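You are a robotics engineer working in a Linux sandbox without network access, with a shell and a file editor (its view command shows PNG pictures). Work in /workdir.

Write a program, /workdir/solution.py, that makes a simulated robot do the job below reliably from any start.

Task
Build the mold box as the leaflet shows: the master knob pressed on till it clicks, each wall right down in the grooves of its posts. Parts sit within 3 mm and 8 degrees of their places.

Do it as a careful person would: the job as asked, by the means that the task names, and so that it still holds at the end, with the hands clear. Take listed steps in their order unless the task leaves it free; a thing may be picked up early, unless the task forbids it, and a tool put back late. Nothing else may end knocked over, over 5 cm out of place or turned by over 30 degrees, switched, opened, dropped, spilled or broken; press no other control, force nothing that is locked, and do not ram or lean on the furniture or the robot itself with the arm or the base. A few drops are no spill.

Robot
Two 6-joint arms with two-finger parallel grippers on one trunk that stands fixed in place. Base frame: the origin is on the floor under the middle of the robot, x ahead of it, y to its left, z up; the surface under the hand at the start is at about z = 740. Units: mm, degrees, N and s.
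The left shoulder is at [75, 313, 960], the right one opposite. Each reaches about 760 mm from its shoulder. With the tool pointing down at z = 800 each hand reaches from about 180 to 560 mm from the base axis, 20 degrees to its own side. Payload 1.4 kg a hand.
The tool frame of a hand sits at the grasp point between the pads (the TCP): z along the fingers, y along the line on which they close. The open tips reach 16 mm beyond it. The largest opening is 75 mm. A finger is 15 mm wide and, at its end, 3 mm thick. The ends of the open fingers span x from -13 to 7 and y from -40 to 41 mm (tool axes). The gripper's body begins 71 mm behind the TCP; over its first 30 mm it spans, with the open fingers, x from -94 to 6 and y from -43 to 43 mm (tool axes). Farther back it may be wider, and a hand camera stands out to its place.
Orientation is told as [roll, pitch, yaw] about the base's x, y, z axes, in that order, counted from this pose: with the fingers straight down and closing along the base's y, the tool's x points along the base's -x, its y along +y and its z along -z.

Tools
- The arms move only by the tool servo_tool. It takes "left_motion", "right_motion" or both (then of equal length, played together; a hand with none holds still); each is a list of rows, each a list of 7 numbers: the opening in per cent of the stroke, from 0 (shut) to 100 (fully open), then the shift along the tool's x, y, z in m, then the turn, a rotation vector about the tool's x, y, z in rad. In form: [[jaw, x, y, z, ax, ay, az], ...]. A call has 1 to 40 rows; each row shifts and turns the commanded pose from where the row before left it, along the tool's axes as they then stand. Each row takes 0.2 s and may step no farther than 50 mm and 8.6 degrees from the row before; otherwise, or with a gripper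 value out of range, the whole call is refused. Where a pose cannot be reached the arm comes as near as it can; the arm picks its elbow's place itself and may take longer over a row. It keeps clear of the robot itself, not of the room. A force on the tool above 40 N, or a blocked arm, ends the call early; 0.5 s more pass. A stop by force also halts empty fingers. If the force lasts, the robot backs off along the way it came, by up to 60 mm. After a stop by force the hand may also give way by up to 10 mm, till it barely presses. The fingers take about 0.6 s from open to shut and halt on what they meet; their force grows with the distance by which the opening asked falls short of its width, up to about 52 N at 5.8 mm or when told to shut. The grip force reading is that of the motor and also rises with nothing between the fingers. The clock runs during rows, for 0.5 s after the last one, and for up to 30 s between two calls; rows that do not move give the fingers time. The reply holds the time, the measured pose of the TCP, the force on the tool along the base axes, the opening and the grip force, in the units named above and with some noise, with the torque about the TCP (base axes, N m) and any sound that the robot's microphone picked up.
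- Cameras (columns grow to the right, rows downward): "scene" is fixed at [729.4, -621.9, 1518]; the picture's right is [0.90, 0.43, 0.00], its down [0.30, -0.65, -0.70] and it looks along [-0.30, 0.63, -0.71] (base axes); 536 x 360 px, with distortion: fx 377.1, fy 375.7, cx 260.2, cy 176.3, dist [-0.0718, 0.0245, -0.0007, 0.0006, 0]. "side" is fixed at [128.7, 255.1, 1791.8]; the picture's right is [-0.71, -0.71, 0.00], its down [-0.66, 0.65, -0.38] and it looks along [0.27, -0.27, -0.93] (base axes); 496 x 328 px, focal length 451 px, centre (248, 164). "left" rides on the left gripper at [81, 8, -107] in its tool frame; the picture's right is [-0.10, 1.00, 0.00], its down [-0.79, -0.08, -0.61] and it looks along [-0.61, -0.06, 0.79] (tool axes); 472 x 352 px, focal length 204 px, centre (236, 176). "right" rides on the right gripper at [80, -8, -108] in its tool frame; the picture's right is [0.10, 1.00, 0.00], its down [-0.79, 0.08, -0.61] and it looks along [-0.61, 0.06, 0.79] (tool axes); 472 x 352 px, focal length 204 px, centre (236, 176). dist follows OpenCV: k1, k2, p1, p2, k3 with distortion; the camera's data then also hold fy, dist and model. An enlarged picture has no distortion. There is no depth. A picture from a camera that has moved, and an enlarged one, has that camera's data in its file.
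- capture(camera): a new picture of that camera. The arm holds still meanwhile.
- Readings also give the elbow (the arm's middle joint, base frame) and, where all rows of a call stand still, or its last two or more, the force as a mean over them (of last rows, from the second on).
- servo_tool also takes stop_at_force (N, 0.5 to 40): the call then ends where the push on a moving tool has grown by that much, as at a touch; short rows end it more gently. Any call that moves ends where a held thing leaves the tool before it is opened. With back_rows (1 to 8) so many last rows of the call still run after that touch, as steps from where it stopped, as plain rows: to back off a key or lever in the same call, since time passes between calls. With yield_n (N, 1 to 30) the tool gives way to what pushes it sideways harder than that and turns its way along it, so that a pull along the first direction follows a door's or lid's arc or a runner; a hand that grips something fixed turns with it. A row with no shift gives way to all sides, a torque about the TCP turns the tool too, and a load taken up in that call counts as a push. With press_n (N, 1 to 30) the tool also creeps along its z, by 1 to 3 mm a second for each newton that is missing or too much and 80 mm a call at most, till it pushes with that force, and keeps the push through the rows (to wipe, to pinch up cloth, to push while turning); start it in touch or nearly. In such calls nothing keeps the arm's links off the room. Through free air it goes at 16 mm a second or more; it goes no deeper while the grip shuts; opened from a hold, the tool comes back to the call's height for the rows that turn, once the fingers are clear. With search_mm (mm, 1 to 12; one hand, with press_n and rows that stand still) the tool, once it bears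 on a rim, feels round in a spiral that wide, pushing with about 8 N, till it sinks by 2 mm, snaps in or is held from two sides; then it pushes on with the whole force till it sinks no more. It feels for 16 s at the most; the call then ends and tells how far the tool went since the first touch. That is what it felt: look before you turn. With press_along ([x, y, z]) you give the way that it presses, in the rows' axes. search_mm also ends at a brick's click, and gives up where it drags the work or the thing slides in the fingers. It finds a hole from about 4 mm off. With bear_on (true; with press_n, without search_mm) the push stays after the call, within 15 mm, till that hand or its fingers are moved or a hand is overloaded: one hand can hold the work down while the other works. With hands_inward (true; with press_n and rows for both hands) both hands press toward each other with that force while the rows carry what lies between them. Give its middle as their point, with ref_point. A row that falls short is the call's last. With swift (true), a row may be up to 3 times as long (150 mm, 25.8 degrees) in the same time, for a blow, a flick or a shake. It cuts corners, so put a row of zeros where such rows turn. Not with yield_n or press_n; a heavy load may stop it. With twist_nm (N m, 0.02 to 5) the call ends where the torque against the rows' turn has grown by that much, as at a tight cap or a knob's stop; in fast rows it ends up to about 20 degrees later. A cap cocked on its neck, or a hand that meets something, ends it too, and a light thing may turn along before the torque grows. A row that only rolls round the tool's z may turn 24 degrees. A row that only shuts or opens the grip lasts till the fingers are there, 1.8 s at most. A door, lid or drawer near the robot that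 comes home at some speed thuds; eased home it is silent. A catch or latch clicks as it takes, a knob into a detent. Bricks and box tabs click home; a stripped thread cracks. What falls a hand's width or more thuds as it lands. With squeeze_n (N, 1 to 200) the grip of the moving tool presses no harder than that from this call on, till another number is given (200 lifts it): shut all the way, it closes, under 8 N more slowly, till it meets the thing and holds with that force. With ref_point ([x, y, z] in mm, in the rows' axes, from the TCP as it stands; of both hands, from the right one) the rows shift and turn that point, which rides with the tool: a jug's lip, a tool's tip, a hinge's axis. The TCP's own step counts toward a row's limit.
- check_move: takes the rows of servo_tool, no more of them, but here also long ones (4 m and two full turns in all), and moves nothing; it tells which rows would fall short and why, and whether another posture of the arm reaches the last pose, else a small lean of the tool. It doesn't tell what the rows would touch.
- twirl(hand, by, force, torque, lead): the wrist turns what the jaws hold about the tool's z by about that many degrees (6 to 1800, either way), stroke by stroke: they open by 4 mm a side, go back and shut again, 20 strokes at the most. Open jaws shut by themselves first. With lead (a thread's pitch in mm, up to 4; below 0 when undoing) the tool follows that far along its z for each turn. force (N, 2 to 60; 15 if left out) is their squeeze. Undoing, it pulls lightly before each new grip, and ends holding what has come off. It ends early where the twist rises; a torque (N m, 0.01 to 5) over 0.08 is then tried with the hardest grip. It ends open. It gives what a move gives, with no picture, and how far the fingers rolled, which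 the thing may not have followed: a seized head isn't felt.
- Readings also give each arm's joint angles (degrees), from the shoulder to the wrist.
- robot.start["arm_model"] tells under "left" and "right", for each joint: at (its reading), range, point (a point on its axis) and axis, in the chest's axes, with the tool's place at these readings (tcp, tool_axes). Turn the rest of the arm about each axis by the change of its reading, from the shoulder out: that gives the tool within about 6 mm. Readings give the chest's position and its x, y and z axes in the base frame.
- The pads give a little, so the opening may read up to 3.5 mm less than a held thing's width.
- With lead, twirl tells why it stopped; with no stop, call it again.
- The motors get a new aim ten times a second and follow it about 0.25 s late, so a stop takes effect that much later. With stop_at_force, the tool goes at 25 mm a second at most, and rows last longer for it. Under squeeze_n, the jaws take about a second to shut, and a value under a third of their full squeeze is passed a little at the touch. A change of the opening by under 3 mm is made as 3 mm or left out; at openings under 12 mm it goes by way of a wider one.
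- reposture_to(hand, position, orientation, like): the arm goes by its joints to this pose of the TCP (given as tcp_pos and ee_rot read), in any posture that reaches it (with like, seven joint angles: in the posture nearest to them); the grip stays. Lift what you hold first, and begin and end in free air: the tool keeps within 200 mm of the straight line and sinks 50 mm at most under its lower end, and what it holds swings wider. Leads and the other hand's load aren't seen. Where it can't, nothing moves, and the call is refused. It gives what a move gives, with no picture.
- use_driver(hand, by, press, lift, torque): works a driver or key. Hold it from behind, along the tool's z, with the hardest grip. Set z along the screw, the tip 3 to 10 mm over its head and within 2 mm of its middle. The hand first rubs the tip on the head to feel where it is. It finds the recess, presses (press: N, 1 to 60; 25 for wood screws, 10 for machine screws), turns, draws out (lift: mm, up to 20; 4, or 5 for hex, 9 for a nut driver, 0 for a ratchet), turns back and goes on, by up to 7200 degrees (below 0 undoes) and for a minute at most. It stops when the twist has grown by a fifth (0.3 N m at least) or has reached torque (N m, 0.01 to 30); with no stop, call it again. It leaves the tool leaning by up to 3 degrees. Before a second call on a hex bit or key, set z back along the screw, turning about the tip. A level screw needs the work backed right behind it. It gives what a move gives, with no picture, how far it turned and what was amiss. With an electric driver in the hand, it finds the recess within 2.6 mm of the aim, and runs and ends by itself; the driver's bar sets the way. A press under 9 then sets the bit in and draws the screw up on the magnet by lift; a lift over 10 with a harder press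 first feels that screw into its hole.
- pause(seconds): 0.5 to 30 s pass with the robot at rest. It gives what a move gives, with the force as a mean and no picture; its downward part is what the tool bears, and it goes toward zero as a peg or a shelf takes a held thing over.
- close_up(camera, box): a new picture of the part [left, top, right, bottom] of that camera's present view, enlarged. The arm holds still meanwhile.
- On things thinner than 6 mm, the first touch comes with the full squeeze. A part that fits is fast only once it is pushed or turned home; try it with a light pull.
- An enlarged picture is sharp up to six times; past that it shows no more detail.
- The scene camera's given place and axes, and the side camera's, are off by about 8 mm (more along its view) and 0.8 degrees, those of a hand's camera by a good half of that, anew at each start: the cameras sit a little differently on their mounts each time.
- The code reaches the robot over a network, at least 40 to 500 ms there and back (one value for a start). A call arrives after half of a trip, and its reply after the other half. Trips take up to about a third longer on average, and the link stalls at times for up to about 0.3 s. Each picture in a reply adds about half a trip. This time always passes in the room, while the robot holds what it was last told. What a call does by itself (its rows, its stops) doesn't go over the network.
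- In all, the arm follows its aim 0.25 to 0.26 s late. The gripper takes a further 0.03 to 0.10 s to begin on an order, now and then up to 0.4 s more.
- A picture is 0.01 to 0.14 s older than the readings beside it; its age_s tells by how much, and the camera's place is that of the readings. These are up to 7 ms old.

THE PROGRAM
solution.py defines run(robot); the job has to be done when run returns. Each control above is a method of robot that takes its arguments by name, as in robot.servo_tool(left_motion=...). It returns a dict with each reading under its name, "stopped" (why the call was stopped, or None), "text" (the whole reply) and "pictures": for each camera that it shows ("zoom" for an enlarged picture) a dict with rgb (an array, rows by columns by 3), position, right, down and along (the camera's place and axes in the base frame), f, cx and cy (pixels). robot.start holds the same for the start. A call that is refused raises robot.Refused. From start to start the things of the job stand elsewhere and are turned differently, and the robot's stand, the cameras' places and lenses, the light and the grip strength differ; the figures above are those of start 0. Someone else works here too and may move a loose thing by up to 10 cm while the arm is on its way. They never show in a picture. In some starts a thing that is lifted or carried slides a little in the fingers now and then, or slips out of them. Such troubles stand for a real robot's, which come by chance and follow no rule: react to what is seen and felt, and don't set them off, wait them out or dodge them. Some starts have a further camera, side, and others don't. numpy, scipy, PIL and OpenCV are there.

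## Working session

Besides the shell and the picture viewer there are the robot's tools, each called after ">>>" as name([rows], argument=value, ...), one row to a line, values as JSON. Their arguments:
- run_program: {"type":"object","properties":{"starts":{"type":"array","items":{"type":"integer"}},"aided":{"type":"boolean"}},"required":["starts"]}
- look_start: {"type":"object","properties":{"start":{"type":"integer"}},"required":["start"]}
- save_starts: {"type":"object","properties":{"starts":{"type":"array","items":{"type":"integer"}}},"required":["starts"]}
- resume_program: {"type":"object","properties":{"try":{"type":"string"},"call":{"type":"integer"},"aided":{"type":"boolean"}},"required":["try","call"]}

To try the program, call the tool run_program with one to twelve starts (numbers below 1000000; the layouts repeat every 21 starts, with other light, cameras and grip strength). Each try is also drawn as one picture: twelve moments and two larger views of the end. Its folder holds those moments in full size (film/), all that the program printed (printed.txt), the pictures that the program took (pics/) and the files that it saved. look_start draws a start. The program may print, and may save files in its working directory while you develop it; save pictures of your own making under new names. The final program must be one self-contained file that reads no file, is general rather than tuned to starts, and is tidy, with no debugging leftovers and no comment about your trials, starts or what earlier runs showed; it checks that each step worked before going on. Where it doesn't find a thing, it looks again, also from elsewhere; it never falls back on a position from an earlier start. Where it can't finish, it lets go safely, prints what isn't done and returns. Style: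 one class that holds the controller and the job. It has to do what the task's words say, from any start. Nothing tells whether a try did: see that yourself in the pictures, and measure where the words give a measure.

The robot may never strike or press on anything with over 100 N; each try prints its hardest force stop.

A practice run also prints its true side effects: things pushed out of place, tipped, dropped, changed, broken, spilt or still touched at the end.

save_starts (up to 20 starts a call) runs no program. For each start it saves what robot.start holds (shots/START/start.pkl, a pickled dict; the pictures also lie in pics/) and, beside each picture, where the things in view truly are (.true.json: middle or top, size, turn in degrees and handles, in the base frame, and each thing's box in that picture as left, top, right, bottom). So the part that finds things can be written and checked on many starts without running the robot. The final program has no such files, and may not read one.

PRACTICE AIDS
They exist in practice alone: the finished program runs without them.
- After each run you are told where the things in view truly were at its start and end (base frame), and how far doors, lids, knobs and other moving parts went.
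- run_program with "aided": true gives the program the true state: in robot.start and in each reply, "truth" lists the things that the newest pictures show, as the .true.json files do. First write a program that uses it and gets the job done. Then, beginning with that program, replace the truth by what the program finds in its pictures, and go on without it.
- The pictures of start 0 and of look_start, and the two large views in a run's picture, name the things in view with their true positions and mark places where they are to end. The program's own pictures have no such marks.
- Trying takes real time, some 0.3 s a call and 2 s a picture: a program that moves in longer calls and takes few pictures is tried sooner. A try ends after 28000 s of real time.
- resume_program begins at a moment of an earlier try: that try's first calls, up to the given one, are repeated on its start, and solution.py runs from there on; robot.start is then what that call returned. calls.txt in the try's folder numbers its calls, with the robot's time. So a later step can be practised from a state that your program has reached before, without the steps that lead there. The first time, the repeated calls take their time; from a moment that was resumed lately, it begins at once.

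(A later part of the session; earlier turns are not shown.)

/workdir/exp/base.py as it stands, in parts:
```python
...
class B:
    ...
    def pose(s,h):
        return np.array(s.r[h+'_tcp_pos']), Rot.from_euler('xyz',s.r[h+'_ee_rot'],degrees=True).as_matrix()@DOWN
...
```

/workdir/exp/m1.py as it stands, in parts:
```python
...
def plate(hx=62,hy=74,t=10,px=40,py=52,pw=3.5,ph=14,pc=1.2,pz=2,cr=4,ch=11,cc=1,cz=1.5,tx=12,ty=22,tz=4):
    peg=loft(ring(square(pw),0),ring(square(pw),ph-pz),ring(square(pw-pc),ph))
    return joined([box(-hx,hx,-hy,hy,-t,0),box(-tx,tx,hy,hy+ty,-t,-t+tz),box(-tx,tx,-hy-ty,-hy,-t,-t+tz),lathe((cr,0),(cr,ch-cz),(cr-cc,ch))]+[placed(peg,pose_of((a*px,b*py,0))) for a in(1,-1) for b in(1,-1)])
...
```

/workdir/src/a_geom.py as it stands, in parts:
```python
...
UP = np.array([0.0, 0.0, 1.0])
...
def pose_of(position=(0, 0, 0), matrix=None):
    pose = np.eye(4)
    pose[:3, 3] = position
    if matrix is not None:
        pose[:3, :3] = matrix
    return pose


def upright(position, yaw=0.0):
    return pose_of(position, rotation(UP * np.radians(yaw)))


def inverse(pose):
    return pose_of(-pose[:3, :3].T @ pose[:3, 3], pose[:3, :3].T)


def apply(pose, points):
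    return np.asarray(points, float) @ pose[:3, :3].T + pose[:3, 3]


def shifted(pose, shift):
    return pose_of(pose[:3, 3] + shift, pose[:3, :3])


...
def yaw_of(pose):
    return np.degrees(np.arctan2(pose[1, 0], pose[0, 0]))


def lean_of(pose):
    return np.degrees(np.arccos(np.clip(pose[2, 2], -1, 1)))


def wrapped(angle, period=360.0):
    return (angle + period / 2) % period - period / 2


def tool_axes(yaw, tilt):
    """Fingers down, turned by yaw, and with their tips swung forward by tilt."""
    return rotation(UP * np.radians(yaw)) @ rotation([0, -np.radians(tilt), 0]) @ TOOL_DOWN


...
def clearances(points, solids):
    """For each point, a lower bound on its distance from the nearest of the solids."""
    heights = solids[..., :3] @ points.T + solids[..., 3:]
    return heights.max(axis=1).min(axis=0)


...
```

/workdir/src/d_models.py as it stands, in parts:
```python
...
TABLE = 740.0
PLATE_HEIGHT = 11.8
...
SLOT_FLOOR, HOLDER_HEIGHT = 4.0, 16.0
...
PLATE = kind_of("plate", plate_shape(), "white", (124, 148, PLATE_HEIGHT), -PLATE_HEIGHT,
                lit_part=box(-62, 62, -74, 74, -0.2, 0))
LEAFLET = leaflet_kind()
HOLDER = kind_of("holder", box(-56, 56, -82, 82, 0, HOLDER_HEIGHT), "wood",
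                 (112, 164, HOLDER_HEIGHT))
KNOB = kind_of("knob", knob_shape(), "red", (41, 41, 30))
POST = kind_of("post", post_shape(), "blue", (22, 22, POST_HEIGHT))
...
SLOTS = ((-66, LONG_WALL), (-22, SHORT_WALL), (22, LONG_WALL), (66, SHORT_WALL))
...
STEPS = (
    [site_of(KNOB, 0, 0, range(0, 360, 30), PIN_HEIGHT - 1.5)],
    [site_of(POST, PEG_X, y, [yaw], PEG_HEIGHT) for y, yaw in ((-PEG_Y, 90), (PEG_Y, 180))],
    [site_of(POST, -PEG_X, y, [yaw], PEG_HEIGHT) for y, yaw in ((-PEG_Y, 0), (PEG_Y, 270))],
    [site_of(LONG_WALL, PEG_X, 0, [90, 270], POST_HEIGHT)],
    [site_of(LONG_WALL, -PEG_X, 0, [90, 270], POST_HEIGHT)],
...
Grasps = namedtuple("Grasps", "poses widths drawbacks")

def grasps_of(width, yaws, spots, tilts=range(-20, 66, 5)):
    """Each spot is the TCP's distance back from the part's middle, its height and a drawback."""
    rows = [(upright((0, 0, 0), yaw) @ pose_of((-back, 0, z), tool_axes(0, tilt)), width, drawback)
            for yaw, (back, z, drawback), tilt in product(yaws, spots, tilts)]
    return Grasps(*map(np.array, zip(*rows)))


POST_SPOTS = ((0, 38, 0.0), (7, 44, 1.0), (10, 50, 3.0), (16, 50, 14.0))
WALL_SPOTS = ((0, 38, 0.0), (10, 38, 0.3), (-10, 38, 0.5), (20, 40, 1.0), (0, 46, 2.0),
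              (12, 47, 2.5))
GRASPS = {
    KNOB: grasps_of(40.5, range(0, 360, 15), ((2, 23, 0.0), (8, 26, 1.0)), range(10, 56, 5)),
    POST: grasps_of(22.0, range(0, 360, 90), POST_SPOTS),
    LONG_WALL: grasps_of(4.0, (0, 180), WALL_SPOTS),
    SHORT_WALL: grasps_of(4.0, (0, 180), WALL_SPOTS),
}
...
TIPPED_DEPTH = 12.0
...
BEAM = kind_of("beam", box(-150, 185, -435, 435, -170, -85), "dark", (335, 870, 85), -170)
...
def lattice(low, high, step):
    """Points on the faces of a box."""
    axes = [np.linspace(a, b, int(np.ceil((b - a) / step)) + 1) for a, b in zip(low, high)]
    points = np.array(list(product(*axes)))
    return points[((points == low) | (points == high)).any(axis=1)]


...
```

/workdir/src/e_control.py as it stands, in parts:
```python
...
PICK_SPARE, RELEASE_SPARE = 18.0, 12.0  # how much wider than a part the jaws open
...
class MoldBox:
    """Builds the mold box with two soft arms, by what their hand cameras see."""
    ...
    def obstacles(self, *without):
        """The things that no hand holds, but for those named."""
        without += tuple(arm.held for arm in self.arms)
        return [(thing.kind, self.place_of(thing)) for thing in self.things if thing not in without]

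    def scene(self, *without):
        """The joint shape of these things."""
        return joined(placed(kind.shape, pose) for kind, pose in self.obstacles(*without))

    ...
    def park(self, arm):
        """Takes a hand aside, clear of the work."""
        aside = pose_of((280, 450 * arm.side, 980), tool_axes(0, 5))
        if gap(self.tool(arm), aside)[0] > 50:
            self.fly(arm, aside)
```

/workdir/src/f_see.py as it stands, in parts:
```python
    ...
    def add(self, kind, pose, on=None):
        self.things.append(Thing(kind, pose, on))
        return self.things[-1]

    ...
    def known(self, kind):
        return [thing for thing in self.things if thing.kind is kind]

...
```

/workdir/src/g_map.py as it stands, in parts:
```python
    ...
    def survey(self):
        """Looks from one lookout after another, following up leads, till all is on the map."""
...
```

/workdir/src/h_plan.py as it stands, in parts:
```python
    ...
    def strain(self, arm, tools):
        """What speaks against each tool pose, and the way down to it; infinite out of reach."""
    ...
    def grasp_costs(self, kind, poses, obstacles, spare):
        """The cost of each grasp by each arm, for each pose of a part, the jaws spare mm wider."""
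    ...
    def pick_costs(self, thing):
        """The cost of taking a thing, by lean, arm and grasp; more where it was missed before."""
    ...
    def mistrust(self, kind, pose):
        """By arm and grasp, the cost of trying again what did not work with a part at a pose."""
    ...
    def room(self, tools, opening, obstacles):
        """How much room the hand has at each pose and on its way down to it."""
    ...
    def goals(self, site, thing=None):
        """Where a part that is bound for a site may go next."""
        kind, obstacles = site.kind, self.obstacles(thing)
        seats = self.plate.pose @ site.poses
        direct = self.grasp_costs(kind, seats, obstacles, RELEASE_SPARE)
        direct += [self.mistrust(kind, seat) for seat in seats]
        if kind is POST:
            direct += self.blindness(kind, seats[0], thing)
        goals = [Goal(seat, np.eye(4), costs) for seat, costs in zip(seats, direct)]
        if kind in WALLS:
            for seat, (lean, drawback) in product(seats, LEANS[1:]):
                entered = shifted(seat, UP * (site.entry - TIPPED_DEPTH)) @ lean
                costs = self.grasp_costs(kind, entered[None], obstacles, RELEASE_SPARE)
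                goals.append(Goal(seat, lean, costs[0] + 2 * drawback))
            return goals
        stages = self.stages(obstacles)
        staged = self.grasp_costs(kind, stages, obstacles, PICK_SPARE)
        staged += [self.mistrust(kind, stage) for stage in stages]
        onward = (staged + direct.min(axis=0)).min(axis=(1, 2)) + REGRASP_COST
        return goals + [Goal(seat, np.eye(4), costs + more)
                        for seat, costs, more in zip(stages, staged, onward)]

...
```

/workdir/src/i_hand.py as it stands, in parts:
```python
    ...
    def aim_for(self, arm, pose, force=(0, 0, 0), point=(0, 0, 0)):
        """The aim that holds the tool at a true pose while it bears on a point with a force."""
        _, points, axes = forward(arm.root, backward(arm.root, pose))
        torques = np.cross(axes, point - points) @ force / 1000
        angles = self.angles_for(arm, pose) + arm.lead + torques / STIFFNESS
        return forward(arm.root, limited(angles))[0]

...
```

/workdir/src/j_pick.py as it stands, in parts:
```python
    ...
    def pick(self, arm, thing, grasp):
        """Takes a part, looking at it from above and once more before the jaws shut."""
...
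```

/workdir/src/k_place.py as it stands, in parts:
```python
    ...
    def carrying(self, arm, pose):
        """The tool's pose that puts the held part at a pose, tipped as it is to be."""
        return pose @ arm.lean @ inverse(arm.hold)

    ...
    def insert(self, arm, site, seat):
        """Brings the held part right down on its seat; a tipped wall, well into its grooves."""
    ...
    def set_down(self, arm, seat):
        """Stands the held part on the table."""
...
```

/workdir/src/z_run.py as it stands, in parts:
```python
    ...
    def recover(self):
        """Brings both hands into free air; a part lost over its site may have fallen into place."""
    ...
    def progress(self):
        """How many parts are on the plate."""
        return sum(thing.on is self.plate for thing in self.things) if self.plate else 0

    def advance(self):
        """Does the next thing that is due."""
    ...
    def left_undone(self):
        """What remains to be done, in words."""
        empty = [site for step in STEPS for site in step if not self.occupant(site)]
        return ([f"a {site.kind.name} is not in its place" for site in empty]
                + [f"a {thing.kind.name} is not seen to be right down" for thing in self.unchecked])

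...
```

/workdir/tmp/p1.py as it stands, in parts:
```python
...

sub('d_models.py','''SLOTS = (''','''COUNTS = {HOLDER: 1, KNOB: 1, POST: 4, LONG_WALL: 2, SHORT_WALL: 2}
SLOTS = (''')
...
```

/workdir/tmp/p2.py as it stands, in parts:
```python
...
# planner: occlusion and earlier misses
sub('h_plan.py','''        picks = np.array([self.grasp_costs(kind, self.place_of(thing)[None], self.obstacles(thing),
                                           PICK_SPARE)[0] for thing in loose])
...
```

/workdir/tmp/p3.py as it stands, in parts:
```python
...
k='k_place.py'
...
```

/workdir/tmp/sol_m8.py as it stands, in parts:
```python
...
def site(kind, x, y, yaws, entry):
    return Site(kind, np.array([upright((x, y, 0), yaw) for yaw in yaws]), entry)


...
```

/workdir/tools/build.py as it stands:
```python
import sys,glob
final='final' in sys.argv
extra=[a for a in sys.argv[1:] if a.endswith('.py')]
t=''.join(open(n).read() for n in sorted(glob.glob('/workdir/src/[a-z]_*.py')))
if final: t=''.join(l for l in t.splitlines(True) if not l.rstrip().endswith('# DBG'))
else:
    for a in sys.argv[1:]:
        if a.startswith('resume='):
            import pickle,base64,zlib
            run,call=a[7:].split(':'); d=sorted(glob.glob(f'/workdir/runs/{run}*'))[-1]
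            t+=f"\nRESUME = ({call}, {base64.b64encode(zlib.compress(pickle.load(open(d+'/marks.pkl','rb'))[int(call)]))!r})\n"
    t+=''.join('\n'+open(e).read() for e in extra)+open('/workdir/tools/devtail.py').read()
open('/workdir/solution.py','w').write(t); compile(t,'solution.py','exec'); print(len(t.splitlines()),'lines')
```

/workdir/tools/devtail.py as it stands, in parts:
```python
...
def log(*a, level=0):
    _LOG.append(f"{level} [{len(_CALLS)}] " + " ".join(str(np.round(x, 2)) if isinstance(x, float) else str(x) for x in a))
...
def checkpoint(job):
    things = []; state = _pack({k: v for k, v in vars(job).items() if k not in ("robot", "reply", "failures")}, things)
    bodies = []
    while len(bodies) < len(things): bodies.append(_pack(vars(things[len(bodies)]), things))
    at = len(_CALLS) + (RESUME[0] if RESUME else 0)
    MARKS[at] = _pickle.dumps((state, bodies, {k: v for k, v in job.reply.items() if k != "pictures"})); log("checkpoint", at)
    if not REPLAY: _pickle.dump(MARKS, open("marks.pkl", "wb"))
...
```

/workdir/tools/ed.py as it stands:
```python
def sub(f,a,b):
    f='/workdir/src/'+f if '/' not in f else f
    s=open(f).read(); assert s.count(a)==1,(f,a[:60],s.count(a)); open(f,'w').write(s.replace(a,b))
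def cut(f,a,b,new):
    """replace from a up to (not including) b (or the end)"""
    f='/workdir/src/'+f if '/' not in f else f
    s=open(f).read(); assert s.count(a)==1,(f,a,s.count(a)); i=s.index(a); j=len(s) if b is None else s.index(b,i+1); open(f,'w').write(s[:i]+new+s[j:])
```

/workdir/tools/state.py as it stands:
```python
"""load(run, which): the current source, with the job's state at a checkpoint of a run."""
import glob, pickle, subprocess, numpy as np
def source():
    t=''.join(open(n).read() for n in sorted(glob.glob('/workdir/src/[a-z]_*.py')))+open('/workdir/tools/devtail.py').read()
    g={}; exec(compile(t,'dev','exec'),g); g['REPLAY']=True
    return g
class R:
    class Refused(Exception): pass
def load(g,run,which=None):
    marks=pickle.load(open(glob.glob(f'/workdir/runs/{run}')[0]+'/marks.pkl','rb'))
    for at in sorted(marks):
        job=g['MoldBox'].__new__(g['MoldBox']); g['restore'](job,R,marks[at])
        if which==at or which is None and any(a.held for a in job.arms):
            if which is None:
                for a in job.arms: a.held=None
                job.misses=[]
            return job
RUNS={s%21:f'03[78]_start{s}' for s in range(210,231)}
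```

```bash
cd /workdir && cat tools/ed.py; for r in 037_start214 037_start216 038_start229 038_start250 038_start226; do echo $r; grep -E "^0.*(plan|goal) (post|knob)" runs/$r/log.txt | cut -c1-80 | tr '\n' '|'; echo; done; cp -r src tmp/src_bak9_run042
```

```text
def sub(f,a,b):
    f='/workdir/src/'+f if '/' not in f else f
    s=open(f).read(); assert s.count(a)==1,(f,a[:60],s.count(a)); open(f,'w').write(s.replace(a,b))
def cut(f,a,b,new):
    """replace from a up to (not including) b (or the end)"""
    f='/workdir/src/'+f if '/' not in f else f
    s=open(f).read(); assert s.count(a)==1,(f,a,s.count(a)); i=s.index(a); j=len(s) if b is None else s.index(b,i+1); open(f,'w').write(s[:i]+new+s[j:])
037_start214
0 [85] plan knob 2.89 right 7|0 [95] goal knob [514.77   4.83 751.8 ] 0.0 0.97|0 [125] plan post 1.75 right 225|0 [139] goal post [555.24 -46.81 751.8 ] 0.0 1.67|0 [160] plan post 3.03 right 156|0 [170] goal post [554.3   57.19 751.8 ] 0.0 2.43|0 [193] plan post 0.81 right 7|0 [205] goal post [475.25 -47.53 751.8 ] 0.0 0.8|0 [228] plan post 0.95 right 81|0 [237] goal post [474.31  56.46 751.8 ] 0.0 0.87|
037_start216
0 [67] plan knob 0.84 left 363|0 [76] goal knob [512.48 104.51 751.8 ] 0.0 0.42|0 [103] plan post 2.56 right 228|0 [113] goal post [553.08  52.98 751.8 ] 0.0 2.08|0 [136] plan post 3.81 right 80|0 [147] goal post [330.   0. 740.] 0.0 3.8|0 [154] plan post 0.8 left 80|0 [163] goal post [551.87 156.97 751.8 ] 0.0 0.8|0 [184] plan post 2.2 right 83|0 [196] goal post [473.09  52.05 751.8 ] 0.0 1.08|0 [218] plan post 2.33 left 13|0 [228] goal post [471.88 156.04 751.8 ] 0.0 1.57|
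038_start229
0 [85] plan knob 0.85 left 383|0 [95] goal knob [503.01  98.7  751.8 ] 0.0 0.43|0 [123] plan post 0.81 left 80|0 [134] goal post [542.92 150.77 751.8 ] 0.0 0.8|0 [161] plan post 2.41 right 228|0 [173] goal post [543.1   46.77 751.8 ] 0.0 2.01|0 [195] plan post 2.16 right 85|0 [208] goal post [463.1   46.63 751.8 ] 0.0 1.45|0 [231] plan post 12.73 right 196|0 [241] goal post [330. -30. 740.] 0.0 8.17|0 [249] plan post 0.81 left 8|0 [260] goal post [462.92 150.63 751.8 ] 0.0 0.8|
038_start250
0 [86] plan knob 0.83 left 383|0 [97] goal knob [502.87  98.97 751.8 ] 0.0 0.41|0 [124] plan post 0.8 left 80|0 [133] goal post [542.8  151.02 751.8 ] 0.0 0.8|0 [155] plan post 2.69 right 228|0 [167] goal post [542.93  47.02 751.8 ] 0.0 2.15|0 [189] plan post 2.5 right 85|0 [200] goal post [462.93  46.92 751.8 ] 0.0 1.62|0 [222] plan post 13.16 right 196|0 [232] goal post [330. -30. 740.] 0.0 8.45|0 [238] plan post 0.8 left 8|0 [248] goal post [462.8  150.92 751.8 ] 0.0 0.8|
038_start226
0 [64] plan knob 4.83 right 18|0 [76] goal knob [526.51 112.81 751.8 ] 0.0 1.64|0 [100] plan post 3.67 right 229|0 [109] goal post [567.98  61.97 751.8 ] 0.0 2.86|0 [132] plan post 4.38 right 224|0 [142] goal post [360. -30. 740.] 0.0 4.38|0 [149] plan post 1.38 left 82|0 [162] goal post [565.   165.93 751.8 ] 0.0 1.16|0 [185] plan post 0.8 left 7|0 [195] goal post [485.03 163.64 751.8 ] 0.0 0.8|0 [217] plan post 1.46 right 83|0 [229] goal post [488.01  59.68 751.8 ] 0.0 1.14|
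```

```bash
cd /workdir && cat > tmp/e.py <<'EOF'
import sys; sys.path.insert(0,'tools')
from ed import *
cut('d_models.py','def grasps_of','WALL_SPOTS = ','''def grasps_of(width, yaws, spots, tilts=range(-20, 66, 5)):
    """The grasps at all yaws, spots and tilts.

    A spot is the TCP's distance back from the part's middle, its height, a drawback and, if it
    serves at one tilt alone, that tilt.
    """
    rows = [(upright((0, 0, 0), yaw) @ pose_of((-back, 0, z), tool_axes(0, tilt)), width, drawback)
            for yaw, (back, z, drawback, *own) in product(yaws, spots) for tilt in own or tilts]
    return Grasps(*map(np.array, zip(*rows)))


PINCH = 14.0  # from this drawback on, a grasp is a mere pinch, only good for fetching a far part
KNOB_SPOTS = ((2, 23, 0.0), (8, 26, 1.0), (13, 32, PINCH, 52.5), (12, 36, 2 * PINCH, 55))
POST_SPOTS = ((0, 38, 0.0), (7, 44, 1.0), (10, 50, 3.0), (16, 50, PINCH))
''')
sub('d_models.py','((2, 23, 0.0), (8, 26, 1.0)), range(10, 56, 5))','KNOB_SPOTS, range(10, 56, 5))')
sub('h_plan.py','''        direct += [self.mistrust(kind, seat) for seat in seats]
''','''        direct += [self.mistrust(kind, seat) for seat in seats]
        direct[..., GRASPS[kind].drawbacks >= PINCH] = np.inf
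''')
EOF
python3 tmp/e.py; export OMP_NUM_THREADS=1 OPENBLAS_NUM_THREADS=1; (python3 tmp/r2.py 4 5 7 > tmp/r2a.txt &) ; python3 tmp/r2.py 9 16 0 > tmp/r2b.txt; sleep 8; cat tmp/r2a.txt tmp/r2b.txt
```

```text
layout 5 (677, -100) 9 s
                       .                    
           .   .   .   .   .   .   .        
       .   .   .   .   .   .   .   .   .    
       .   .   X  23   X  23   5   5   4    
       X   7   X   5   6   3   5   2   4    
  15   6   5   4   2   4   2   3   2   3   2
4 of 180
layout 16 (657, -34) 20 s
                       X                    
           .   X   X   X   X   X  46        
       .   .   X   X   X  47  47  11   7    
       .  52  43  25  27  13  10   5   4    
       .  24   8   5   5   5   5   3   2    
   3   4   4   5   3   2   2   2   2   1   1
9 of 180
```

```bash
cd /workdir && cat > exp/far1.py <<'EOF'
_build = MoldBox.build
def build(self):
    self.survey()
    arm = self.arms[0]; G = GRASPS[KNOB]
    for (x, y), drawback in TARGETS:
        knob = self.known(KNOB)[0]
        seats = np.array([upright((x, y, TABLE), yaw) for yaw in range(0, 360, 5)])
        there = self.grasp_costs(KNOB, seats, self.obstacles(knob), PICK_SPARE)[:, 0]
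        costs = there + self.pick_costs(knob)[0, 0] + np.where(G.drawbacks == drawback, 0, np.inf)
        s, grasp = np.unravel_index(costs.argmin(), costs.shape)
        log("SETUP", x, y, costs[s, grasp], grasp)
        arm.site = STEPS[0][0]
        self.pick(arm, knob, grasp)
        self.set_down(arm, seats[s])
        self.park(arm)
    while self.progress() < 1 or self.unchecked:
        try:
            checkpoint(self)
            self.advance()
        except Setback as e:
            log("SETBACK", str(e)); self.recover()
            if len([l for l in _LOG if "SETBACK" in l]) > 5: break
MoldBox.build = build
TARGETS = [((712, -36), PINCH)]
EOF
python3 tools/build.py exp/far1.py resume=043_start319:39
```

```text
2152 lines
```

>>> resume_program(try="043_start319", call=39)

```text
start 319: the program ran to its end; ended at 389 s after 112 calls; force stops 0; side effects: none; picture: runs/044_start319/film.png
truly, at the start (base frame, mm): corner post middle [503.0, -234.0, 765.0], turned 145.0 degrees; corner post middle [514.0, -182.0, 765.0], turned 119.0 degrees; corner post middle [404.0, -369.0, 765.0], turned -14.0 degrees; corner post middle [552.0, -335.0, 765.0], turned -27.0 degrees; long mold wall middle [438.0, 235.0, 769.0], turned -101.0 degrees; short mold wall middle [481.0, 226.0, 769.0], turned -101.0 degrees; long mold wall middle [524.0, 217.0, 769.0], turned -101.0 degrees; short mold wall middle [567.0, 209.0, 769.0], turned -101.0 degrees; master knob middle [679.0, -114.0, 755.0], turned -79.0 degrees; wall holder middle [502.0, 222.0, 748.0], turned -101.0 degrees
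truly, at the end (base frame, mm): corner post middle [503.0, -234.0, 765.0], turned 145.0 degrees; corner post middle [514.0, -182.0, 765.0], turned 119.0 degrees; corner post middle [404.0, -369.0, 765.0], turned -14.0 degrees; corner post middle [552.0, -335.0, 765.0], turned -27.0 degrees; long mold wall middle [438.0, 235.0, 769.0], turned -101.0 degrees; short mold wall middle [481.0, 226.0, 769.0], turned -101.0 degrees; long mold wall middle [524.0, 217.0, 769.0], turned -101.0 degrees; short mold wall middle [567.0, 209.0, 769.0], turned -101.0 degrees; master knob middle [519.0, 0.0, 767.0], turned -133.0 degrees; wall holder middle [502.0, 222.0, 748.0], turned -101.0 degrees; leaflet middle [843.0, -12.0, 873.0], turned -87.0 degrees
```

```bash
cd /workdir && python3 tools/build.py final; grep -E "^0" runs/044_start319/log.txt | cut -c1-150 | tail -60
```

```text
2014 lines
0 [3] found knob [ 674.86 -101.92  738.79] -5.18 0.75
0 [4] found post [ 554.42 -331.98  734.53] -26.88 0.73
0 [5] found post [ 503.66 -229.98  734.71] 146.11 0.77
0 [6] found post [ 512.96 -174.57  737.79] 121.14 0.75
0 [25] found holder [494.77 226.64 740.17] 79.34 0.88
0 [29] holder ways [[0, 3, 9, 6], [31, 31, 21, 18]]
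0 [47] found post [ 404.59 -366.79  738.17] -12.8 0.83
0 [47] SETUP 712 -36 24.22 108
0 [49] part knob 10 [-0.6  -4.04 -2.42  0.    0.    0.  ]
0 [54] part knob 3 [-0.07  0.35  0.29  0.    0.    0.  ]
0 [55] grip 39.6 51.3 [ 0.53  1.35 -1.28]
0 [64] checkpoint 103
0 [64] plan knob 27.96 right 108
0 [66] part knob 10 [ 1.19  2.44 -3.54  0.    0.    0.  ]
0 [70] part knob 3 [0.27 0.1  0.46 0.   0.   0.  ]
0 [71] grip 39.6 51.1 [ 0.5   0.58 -1.26]
0 [72] checkpoint 111
0 [72] goal knob [330.   0. 740.] 0.0 13.55
0 [78] checkpoint 117
0 [78] plan knob 0.74 left 2
0 [81] part knob 10 [ 0.99 -2.75  2.87  0.    0.    0.  ]
0 [85] part knob 3 [ 3.34 -0.3  -1.82  0.    0.    0.  ]
0 [87] grip 40.0 51.0 [ 0.55  1.47 -1.9 ]
0 [88] checkpoint 127
0 [88] goal knob [514.69   5.08 751.8 ] 0.0 0.37
0 [89] watch 14 0.6
0 [92] both [-0.22 -0.07 -1.82  0.48 -0.08 -0.06] [-0.07  0.45 -0.16] 0.75 170 2
0 [92] over [-1.18 -1.77 37.5   0.18  0.09 -0.  ]
0 [96] both [ 0.23 -0.02 -0.31 -0.04  0.02 -0.28] [-0.09  0.5  -0.18] 0.77 162 2
0 [96] over [-1.04 -0.33 12.81 -0.17  0.29  0.  ]
0 [98] bear [0. 0. 5.] [0 0 0] [ 0.18 -0.33  6.06] [2.7, -1.4, 0.4]
0 [99] bear [0. 0. 8.] [-0.   0.  -2.5] [-0.49 -0.53  1.3 ] [2.7, -3.5, 1.1]
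0 [101] both [ 0.17  0.05  0.   -0.08  0.25  0.3 ] [-0.04  0.33 -0.12] 0.78 152 2
0 [101] over [-0.51 -0.04  1.44  0.02  0.14 -0.  ]
0 [102] bear [0 0 0] [  4.28   2.2  -12.  ] [ 0.11  0.1  -1.16] [-9.1, 5.3, 11.5]
0 [103] bear [0 0 0] [  5.35   2.75 -14.99] [ 0.45  0.45 -1.77] [-4.9, 3.0, 14.8]
0 [104] bear [0 0 0] [  6.42   3.3  -17.99] [ 0.27  0.55 -2.46] [-1.2, 0.4, 17.7]
0 [105] bear [0 0 0] [  7.49   3.84 -20.99] [ 0.31  0.46 -2.96] [-5.0, 2.7, 20.8]
0 [106] remark ['heard: snap']
0 [106] bear [0 0 0] [  8.56   4.39 -23.99] [ 0.11  0.39 -4.47] [-8.0, 5.4, 23.0]
0 [107] bear [0 0 0] [ 0.  0. -0.] [-0.04  0.21  0.4 ] [-4.5, 1.0, -0.3]
0 [110] checkpoint 149
0 [112] stands knob [ 0.15 -0.05  0.36 -0.15 -0.12  0.1 ] 0.81 239 2
0 [112] cpu 96.89
```

```bash
cd /workdir && grep checkpoint runs/038_start226/log.txt | head -4; sed -i 's/^TARGETS = .*/TARGETS = [((716, -18), 2 * PINCH)]/' exp/far1.py; c=$(grep checkpoint runs/038_start226/log.txt | sed -n 3p | awk '{print $NF}'); echo $c; python3 tools/build.py exp/far1.py resume=038_start226:$c
```

```text
0 [0] checkpoint 0
0 [20] checkpoint 20
0 [40] checkpoint 40
0 [76] checkpoint 76
40
2152 lines
```

>>> resume_program(try="038_start226", call=40)

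```text
start 226: the program ran to its end; ended at 130 s after 25 calls; force stops 0; side effects: none; picture: runs/045_start226/film.png
truly, at the start (base frame, mm): corner post middle [392.0, 96.0, 765.0], turned 2.0 degrees; corner post middle [541.0, -134.0, 765.0], turned 33.0 degrees; corner post middle [423.0, -258.0, 765.0], turned 14.0 degrees; corner post middle [419.0, -334.0, 765.0], turned -139.0 degrees; long mold wall middle [389.0, 316.0, 769.0], turned -57.0 degrees; short mold wall middle [426.0, 341.0, 769.0], turned -57.0 degrees; long mold wall middle [463.0, 365.0, 769.0], turned -57.0 degrees; short mold wall middle [500.0, 389.0, 769.0], turned -57.0 degrees; master knob middle [657.0, -34.0, 755.0], turned 164.0 degrees; wall holder middle [444.0, 353.0, 748.0], turned -57.0 degrees
truly, at the end (base frame, mm): corner post middle [392.0, 96.0, 765.0], turned 2.0 degrees; corner post middle [541.0, -134.0, 765.0], turned 33.0 degrees; corner post middle [423.0, -258.0, 765.0], turned 14.0 degrees; corner post middle [419.0, -334.0, 765.0], turned -139.0 degrees; long mold wall middle [389.0, 316.0, 769.0], turned -57.0 degrees; short mold wall middle [426.0, 341.0, 769.0], turned -57.0 degrees; long mold wall middle [463.0, 365.0, 769.0], turned -57.0 degrees; short mold wall middle [500.0, 389.0, 769.0], turned -57.0 degrees; master knob middle [657.0, -34.0, 755.0], turned 164.0 degrees; wall holder middle [444.0, 353.0, 748.0], turned -57.0 degrees
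EXC "solution.py", line 1043, in fly
    raise Setback(f"there is no free way for the {arm.name} hand")
<run_path>.Setback: there is no free way for the right hand
```

```bash
cd /workdir && python3 tools/build.py final; grep -E "^0" runs/045_start226/log.txt | grep -v bear | cut -c1-150 | tail -40
```

```text
2014 lines
0 [3] found knob [667.77 -13.11 740.94] 13.81 0.68
0 [4] found post [ 557.81 -119.48  738.15] 35.01 0.76
0 [11] found post [401.07 105.52 736.93] 4.29 0.78
0 [12] found post [ 442.9  -248.34  739.75] 15.72 0.75
0 [13] found post [ 442.59 -328.2   738.34] -137.65 0.84
0 [23] found holder [444.89 365.59 740.52] 124.84 0.9
0 [24] holder ways [[6, 22], [25, 26, 4, 7]]
0 [24] SETUP 716 -18 inf 0
0 [25] Traceback (most recent call last):
0 [25] cpu 14.12
```

```bash
cd /workdir && sed -i 's/^TARGETS = .*/TARGETS = [((713, -15), 2 * PINCH)]/' exp/far1.py; python3 tools/build.py exp/far1.py resume=043_start319:39
```

```text
2152 lines
```

>>> resume_program(try="043_start319", call=39)

```text
start 319: the program ran to its end; ended at 248 s after 67 calls; force stops 0; side effects: none; picture: runs/046_start319/film.png
truly, at the start (base frame, mm): corner post middle [503.0, -234.0, 765.0], turned 145.0 degrees; corner post middle [514.0, -182.0, 765.0], turned 119.0 degrees; corner post middle [404.0, -369.0, 765.0], turned -14.0 degrees; corner post middle [552.0, -335.0, 765.0], turned -27.0 degrees; long mold wall middle [438.0, 235.0, 769.0], turned -101.0 degrees; short mold wall middle [481.0, 226.0, 769.0], turned -101.0 degrees; long mold wall middle [524.0, 217.0, 769.0], turned -101.0 degrees; short mold wall middle [567.0, 209.0, 769.0], turned -101.0 degrees; master knob middle [679.0, -114.0, 755.0], turned -79.0 degrees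; wall holder middle [502.0, 222.0, 748.0], turned -101.0 degrees
truly, at the end (base frame, mm): corner post middle [503.0, -234.0, 765.0], turned 145.0 degrees; corner post middle [514.0, -182.0, 765.0], turned 119.0 degrees; corner post middle [404.0, -369.0, 765.0], turned -14.0 degrees; corner post middle [552.0, -335.0, 765.0], turned -27.0 degrees; long mold wall middle [438.0, 235.0, 769.0], turned -101.0 degrees; short mold wall middle [481.0, 226.0, 769.0], turned -101.0 degrees; long mold wall middle [524.0, 217.0, 769.0], turned -101.0 degrees; short mold wall middle [567.0, 209.0, 769.0], turned -101.0 degrees; master knob middle [720.0, -19.0, 755.0], turned -98.0 degrees; wall holder middle [502.0, 222.0, 748.0], turned -101.0 degrees
```

```bash
cd /workdir && python3 tools/build.py final; grep -E "^0" runs/046_start319/log.txt | grep -v bear | cut -c1-150 | tail -34
```

```text
2014 lines
0 [4] found post [ 554.93 -332.86  734.13] -26.82 0.74
0 [5] found post [ 503.71 -229.88  734.97] 146.06 0.77
0 [6] found post [ 513.16 -175.45  737.39] 119.9 0.75
0 [25] found holder [495.15 226.04 739.92] 79.31 0.88
0 [29] holder ways [[2, 11, 9], [32, 29, 20, 16]]
0 [32] found post [ 403.17 -367.68  738.32] -13.15 0.85
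0 [32] SETUP 713 -15 48.17 43
0 [34] part knob 10 [-3.34 -2.67 -2.63  0.    0.    0.  ]
0 [40] part knob 3 [-0.71  1.51  0.85  0.    0.    0.  ]
0 [41] grip 39.6 51.0 [ 0.02 -0.23 -1.9 ]
0 [50] checkpoint 89
0 [50] plan knob 51.91 right 43
0 [52] part knob 10 [ 1.56  4.41 -2.78  0.    0.    0.  ]
0 [53] SETBACK the knob cannot be taken as planned
0 [54] checkpoint 93
0 [54] plan knob inf right 0
0 [54] SETBACK no knob can be reached
0 [54] checkpoint 93
0 [58] found knob [713.23  -9.4  739.34] 19.22 0.78
0 [58] plan knob inf right 0
0 [58] SETBACK no knob can be reached
0 [58] checkpoint 97
0 [61] found knob [713.17  -9.08 739.48] 20.24 0.78
0 [61] plan knob inf right 0
0 [61] SETBACK no knob can be reached
0 [61] checkpoint 100
0 [64] found knob [713.13  -9.05 739.56] 19.6 0.78
0 [64] plan knob inf right 0
0 [64] SETBACK no knob can be reached
0 [64] checkpoint 103
0 [67] found knob [713.44  -8.82 739.1 ] 20.33 0.77
0 [67] plan knob inf right 0
0 [67] SETBACK no knob can be reached
0 [67] cpu 49.65
```

```bash
cd /workdir && cat > tmp/r5.py <<'EOF'
"""Kinematic dry run of the job on synthetic layouts."""
import sys; sys.path.insert(0,'tools')
from state import *
import time
g=source(); globals().update({k:v for k,v in g.items() if not k.startswith('__') and k not in('run',)})
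PL={0:(519,50),1:(519,50),2:(519,0),3:(519,-50),4:(519,0),5:(519,0),6:(519,100),7:(519,100),8:(519,100),9:(519,0),10:(519,50),11:(519,-50),12:(519,50),13:(519,-100),14:(519,50),15:(519,50),16:(519,100),17:(519,0),18:(569,50),19:(519,100),20:(519,50)}
REL={}
for L in range(21):
    job=load(g,RUNS[L]); inv=inverse(job.plate.pose)
    def rel(t):
        p=inv@t.pose; return np.r_[p[:2,3],yaw_of(p)]
    REL[L]=dict(posts=[rel(t) for t in job.known(POST)],knob=rel(job.known(KNOB)[0]),holder=rel(job.known(HOLDER)[0]),leaflet=rel(job.known(LEAFLET)[0]))
def make(seed):
    r=np.random.default_rng(seed)
    A=int(r.integers(21)); job=load(g,RUNS[int(r.integers(21))]); px,py=PL[A]
    job.plate.pose=upright((px+r.normal(0,4),py+r.normal(0,4),TABLE+PLATE_HEIGHT),r.normal(0,.7))
    job.things=[t for t in job.things if t.kind in (BEAM,PLATE)]
    def at(v,mm,deg): return upright((px+v[0]+r.normal(0,mm),py+v[1]+r.normal(0,mm),TABLE),v[2]+r.normal(0,deg))
    def free(kind,pose,margin):
        pts=apply(pose,lattice(kind.low,kind.high*[1,1,0]+[0,0,min(kind.high[2],30)],10))
        return clearances(pts,job.scene().solids).min()>margin
    def reach(p): return min(np.linalg.norm(p[:3,3]+UP*20-[75,s*313,960]) for s in (1,-1))
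    pick=lambda key: REL[int(r.integers(21))][key]
    job.add(LEAFLET,at(pick('leaflet'),12,3))
    while True:
        p=at(REL[A]['holder'] if r.random()<.5 else pick('holder'),18,10)
        if free(HOLDER,p,18): break
    h=job.add(HOLDER,p)
    for y,kind in SLOTS: job.add(kind,pose_of((0,y,SLOT_FLOOR)),h)
    for kind,n,far in ((KNOB,1,715),(POST,4,742)):
        while len(job.known(kind))<n:
            v=pick('knob') if kind is KNOB else pick('posts')[int(r.integers(4))]
            p=at(v,25,400)
            if free(kind,p,22) and reach(p)<far and p[0,3]>330: job.add(kind,p)
    return job
M=MoldBox
M.reading=lambda s,a:a.aim
M.opening=lambda s,a:a.jaw if not a.held else GRASPS[a.held.kind].widths[a.grasp]-1
def send(s,a,aims): a.aim=aims[-1]
M.send=send
M.find_again=lambda s,a,t,p,r:p
M.sight_neighbours=lambda *a:None
M.scan=lambda *a:[]
M.survey=lambda s:None
def come(s,a,pose,*k,**kw): a.lead=np.zeros(6); a.aim=s.aim_for(a,pose)
M.come_down=come; M.settle=come
def insert(s,a,site,seat): come(s,a,s.carrying(a,shifted(seat,UP*(site.entry-TIPPED_DEPTH)*(lean_of(a.lean)>0)))); s.snapped=True
M.insert=insert
M.check=lambda s,t:s.unchecked.remove(t)
M.forget=lambda s,t:None
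g['checkpoint']=lambda j:None
def dry(seed):
    job=make(seed); g['_LOG'].clear()
    for a in job.arms: a.aim=pose_of((280,450*a.side,980),tool_axes(0,5)); a.jaw=75.
    lay=dict(plate=job.plate.pose[:2,3].round().tolist(),**{k.name:[np.r_[t.pose[:2,3],yaw_of(t.pose)].round().tolist() for t in job.known(k)] for k in (HOLDER,LEAFLET,KNOB,POST)})
    sets=[]
    for i in range(45):
        if not job.left_undone(): break
        try: job.advance()
        except Setback as e:
            sets.append((job.progress(),str(e))); job.recover()
            if 'can be reached' in str(e) or len(sets)>8: break
    L=g['_LOG']; costs=[float(l.split()[-3]) for l in L if ' plan ' in l]
    nowatch=sum(' watch 0 ' in l for l in L); leans=[round(float(l.split()[-2])) for l in L if ' goal ' in l and 'wall' in l]
    return job,lay,sets,costs,nowatch,leans
if __name__=='__main__':
    for seed in (range(int(sys.argv[1]),int(sys.argv[2])) if sys.argv[1]!='l' else map(int,sys.argv[2:])):
        t=time.time(); job,lay,sets,costs,nowatch,leans=dry(seed)
        ok=not job.left_undone()
        print(seed,'OK' if ok else 'FAIL',len(costs),'max',max(costs),'nowatch',nowatch,'leans',leans,sets,'' if ok and not sets else lay,round(time.time()-t),flush=True)
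EOF
export OMP_NUM_THREADS=1 OPENBLAS_NUM_THREADS=1; timeout 300 python3 tmp/r5.py 0 3
```

```text
0 OK 9 max 4.4 nowatch 0 leans [0, 0, 0, 0] []  29
1 OK 9 max 5.03 nowatch 0 leans [0, 0, 0, 0] []  33
2 OK 9 max 3.76 nowatch 0 leans [0, 0, 0, 0] []  34
```

```bash
cd /workdir && export OMP_NUM_THREADS=1 OPENBLAS_NUM_THREADS=1; (python3 tmp/r5.py 3 80 > tmp/r5a.txt 2>&1 &); python3 tmp/r5.py 80 157 > tmp/r5b.txt 2>&1; sleep 60; echo done
```

```text
Still running in the background as job /tmp/bash_jobs.1000/1f18955b7c86 (pid 4122).
```

```bash
cd /workdir && cat tmp/r5a.txt tmp/r5b.txt | wc -l; cat tmp/r5a.txt tmp/r5b.txt | grep -v "\[\]  " | cut -c1-520; cat tmp/r5a.txt tmp/r5b.txt | grep "\[\]  " | awk '$5>10 || $7>0' | cut -c1-100
```

```text
154
26 FAIL 6 max inf nowatch 0 leans [] [(4, 'no post can be reached')] {'plate': [557.0, 55.0], 'holder': [[463.0, 284.0, -128.0]], 'leaflet': [[839.0, 183.0, -8.0]], 'knob': [[548.0, -164.0, 54.0]], 'post': [[598.0, -398.0, 94.0], [763.0, -183.0, -24.0], [449.0, 76.0, 101.0], [457.0, -384.0, -178.0]]} 19
84 FAIL 5 max inf nowatch 0 leans [] [(4, 'no post can be reached')] {'plate': [518.0, -109.0], 'holder': [[516.0, 65.0, -89.0]], 'leaflet': [[794.0, -23.0, -1.0]], 'knob': [[512.0, -300.0, -76.0]], 'post': [[778.0, -312.0, 134.0], [450.0, -547.0, 41.0], [364.0, -469.0, 146.0], [573.0, -547.0, -18.0]]} 22
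119 FAIL 4 max inf nowatch 0 leans [] [(3, 'no post can be reached')] {'plate': [526.0, 97.0], 'holder': [[470.0, 269.0, -84.0]], 'leaflet': [[799.0, 179.0, -2.0]], 'knob': [[490.0, -114.0, 40.0]], 'post': [[728.0, -155.0, 148.0], [417.0, -360.0, 58.0], [412.0, 122.0, 120.0], [755.0, -113.0, 171.0]]} 14
124 FAIL 9 max inf nowatch 0 leans [6, 0, 0] [(8, 'no short wall can be reached')] {'plate': [567.0, 46.0], 'holder': [[589.0, 281.0, -92.0]], 'leaflet': [[851.0, 172.0, -4.0]], 'knob': [[580.0, -129.0, 167.0]], 'post': [[398.0, 0.0, 32.0], [462.0, -408.0, 18.0], [571.0, -427.0, 98.0], [443.0, 91.0, -98.0]]} 24
13 OK 10 max 12.13 nowatch 0 leans [0, 0, 0, 0] []  25
18 OK 9 max 20.55 nowatch 0 leans [6, 0, 0, 0] []  26
20 OK 9 max 24.92 nowatch 0 leans [6, 0, 0, 0] []  20
21 OK 9 max 13.09 nowatch 0 leans [0, 0, 0, 0] []  20
23 OK 9 max 13.51 nowatch 0 leans [0, 0, 0, 0] []  23
32 OK 10 max 23.3 nowatch 0 leans [6, 0, 0, 0] []  27
33 OK 9 max 20.08 nowatch 0 leans [6, 0, 0, 0] []  23
42 OK 9 max 13.68 nowatch 0 leans [0, 0, 0, 0] []  22
48 OK 10 max 14.42 nowatch 0 leans [0, 0, 0, 0] []  24
70 OK 9 max 11.71 nowatch 0 leans [0, 0, 0, 0] []  21
81 OK 9 max 15.76 nowatch 0 leans [0, 0, 0, 0] []  27
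89 OK 10 max 21.08 nowatch 0 leans [6, 0, 0, 0] []  24
93 OK 9 max 13.58 nowatch 0 leans [0, 0, 0, 0] []  22
115 OK 10 max 12.56 nowatch 0 leans [0, 0, 0, 0] []  28
122 OK 10 max 18.68 nowatch 0 leans [6, 0, 0, 0] []  21
144 OK 10 max 13.45 nowatch 0 leans [0, 0, 0, 0] []  30
146 OK 10 max 24.32 nowatch 0 leans [6, 0, 0, 0] []  28
```

```bash
cd /workdir && cat > tmp/r4.py <<'EOF'
import sys; sys.path.insert(0,'tools')
from state import *
g=source(); globals().update({k:v for k,v in g.items() if not k.startswith('__') and k not in('run',)})
job=load(g,RUNS[4]); arm=job.arms[0]
for back,z,tilt in ((0,38,50),(7,44,55),(10,50,60),(16,50,60),(8,49,60),(10,54,62.5),(14,54,62.5),(16,54,62.5),(12,59,65)):
    R=np.arange(600,790.); out=[]
    d=np.array([np.cos(.3),np.sin(.3),0])
    for dev in (0,7.5,15,22.5,30,45):
        tools=np.array([upright(arm.root[:3,3]*[1,1,0]+d*r+UP*TABLE,np.degrees(.3)+dev)@pose_of((-back,0,z),tool_axes(0,tilt)) for r in R])
        s=job.strain(arm,tools); out.append(R[np.isfinite(s)].max())
    r=job.room(tools[:1],40,[])
    t=np.radians(tilt)
    print(back,z,tilt,'reach',np.array(out),'room',r.round(1),'front',np.round([-back+16*np.sin(t)+6.6*np.cos(t), z-16*np.cos(t)+6.6*np.sin(t)],1),'low',np.round([-back+16*np.sin(t)-7*np.cos(t), z-16*np.cos(t)-7*np.sin(t)],1))
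for p in ((763,-183,-24),(778,-312,134),(755,-113,171),(728,-155,148),(758,-108,-160),(725,-150,24)):
    v=np.array(p[:2])-[60,-300]; print(p,round(np.linalg.norm(v)),round(wrapped(p[2]-np.degrees(np.arctan2(v[1],v[0])),90)))
EOF
python3 tmp/r4.py; cat src/f_see.py | sed -n 1,75p
```

```text
0 38 50 reach [686. 685. 681. 675. 665. 639.] room [8.] front [16.5 32.8] low [ 7.8 22.4]
7 44 55 reach [710. 709. 704. 697. 686. 655.] room [8.] front [ 9.9 40.2] low [ 2.1 29.1]
10 50 60 reach [728. 727. 722. 714. 703. 669.] room [3.7] front [ 7.2 47.7] low [ 0.4 35.9]
16 50 60 reach [734. 733. 728. 719. 707. 673.] room [3.7] front [ 1.2 47.7] low [-5.6 35.9]
8 49 60 reach [726. 725. 720. 712. 701. 668.] room [2.7] front [ 9.2 46.7] low [ 2.4 34.9]
10 54 62.5 reach [735. 734. 729. 721. 709. 675.] room [2.] front [ 7.2 52.5] low [ 1.  40.4]
14 54 62.5 reach [739. 738. 733. 724. 712. 677.] room [2.] front [ 3.2 52.5] low [-3.  40.4]
16 54 62.5 reach [741. 740. 734. 726. 714. 679.] room [2.] front [ 1.2 52.5] low [-5.  40.4]
12 59 65 reach [744. 742. 737. 729. 717. 682.] room [1.4] front [ 5.3 58.2] low [-0.5 45.9]
(763, -183, -24) 713 -33
(778, -312, 134) 718 45
(755, -113, 171) 720 -24
(728, -155, 148) 684 -44
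(758, -108, -160) 724 5
(725, -150, 24) 682 11

    # -- Seeing -------------------------------------------------------------

    def look(self, arm, points=None):
        """A picture from a hand, enlarged about the points if any are given."""
        if points is None:
            picture = self.robot.capture(camera=arm.name)["pictures"][arm.name]
        else:
            frame = arm.frame._replace(pose=self.tool(arm) @ self.mount(arm))
            size = np.array(frame.tones.shape[1::-1], float)
            pixels = np.clip(project(frame, points), 0, size)
            half = size * np.clip((np.ptp(pixels, axis=0) / size).max(), 1 / 6, 1) / 2
            middle = np.clip((pixels.min(axis=0) + pixels.max(axis=0)) / 2, half, size - half)
            frame_box = [float(edge) for edge in np.r_[middle - half, middle + half]]
            picture = self.robot.close_up(camera=arm.name, box=frame_box)["pictures"]["zoom"]
        return view_of(picture, self.tool(arm) @ self.mount(arm), arm.grey)

    def screens(self, arm, view, *without):
        """All that may hide something in a view, but for the things named."""
        shapes = []
        for hand in self.arms:
            tool = view.pose @ inverse(self.mount(arm)) if hand is arm else self.tool(hand)
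            shapes.append(placed(hand_shape(self.opening(hand)), tool))
            if hand.held and hand.held not in without:
                shapes.append(placed(hand.held.kind.shape, tool @ hand.hold))
        return joined(shapes + [self.scene(*without)])

    def sight_fingers(self, arm):
        """Finds how the camera sits on the hand, and what colour it gives the table."""
        picture = self.robot.capture(camera=arm.name)["pictures"][arm.name]["rgb"]
        rows, columns = picture.shape[:2]
        arm.grey = np.median(picture[:rows // 3, columns // 8:-columns // 8], axis=(0, 1))
        hand = kind_of("hand", hand_shape(self.opening(arm)), "dark", (30, 130, 55), -30)
        view = self.look(arm, around(hand, self.tool(arm), 0))
        view = view._replace(pose=arm.frame.pose)
        fits = []
        for depth in (-12, -6, 0, 6, 12):
            pose = pose_of(view.pose[:3, 2] * depth)
            pose = shifted(pose, slide_to_match(view, hand.shape, pose, hand.colour, 40))
            fits.append(fit_shape([view], hand.shape, pose, believed(np.eye(4), 6, 0.3),
                                  spans=(12, 8, 5, 3, 2, 2), colour=hand.colour))
        fit = max(fits, key=merit_of)
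        show("fingers", view, hand.shape, fit)  # DBG
        if fit.support < 0.6:
            return False
        arm.mount = inverse(fit.pose) @ arm.frame.pose
        return True

    def note_plate(self, arm, view, fit):
        """Learns from a sighting of the plate; returns the view from where it truly was taken."""
        angles = backward(arm.root, self.reading(arm))
        noise = 4 * np.linalg.inv(fit.information + believed(fit.pose, 50, 10)[1])
        self.sightings.append(Sighting(
            arm=self.arms.index(arm), angles=angles, torques=gravity_torques(arm.root, angles),
            plate=inverse(view.pose) @ fit.pose, noise=noise + np.diag(MODEL_SPREAD ** 2)))
        log("plate", arm.name, round(fit.support, 2), fit.count, "miss", difference(fit.pose, self.plate.pose) * [1, 1, 1, 57.3, 57.3, 57.3], "sig", np.sqrt(np.diag(noise)) * [1, 1, 1, 57.3, 57.3, 57.3], level=1)  # DBG
        self.calibrate()
        return anchored(view, fit.pose, self.plate.pose)

    def find_plate(self, arm):
        """The first sighting of the plate by a hand."""
        wide = self.look(arm)
        screens = self.screens(arm, wide, self.plate)
        rests = [upright(UP * PLATE_HEIGHT, yaw) for yaw in range(-90, 90, 15)]
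        tint = tint_of(wide, PLATE.colour)
        for _ in range(3):
            score, rough = sweep(wide, tint, PLATE, table_grid(8, 800), rests, screens)
            if score < 0.5:
                break
            blank(wide, tint, around(PLATE, rough, 0))
            guesses = [shifted(rest, rough[:3, 3] * [1, 1, 0] + UP * TABLE) for rest in rests]
            fit = best_fit(wide, PLATE, guesses, 30, 6, screens, 10)
            if fit.support > 0.5:
                view = self.look(arm, around(PLATE, fit.pose, 25))
                fit = best_fit(view, PLATE, [fit.pose], 10, 4, screens, 6)
```

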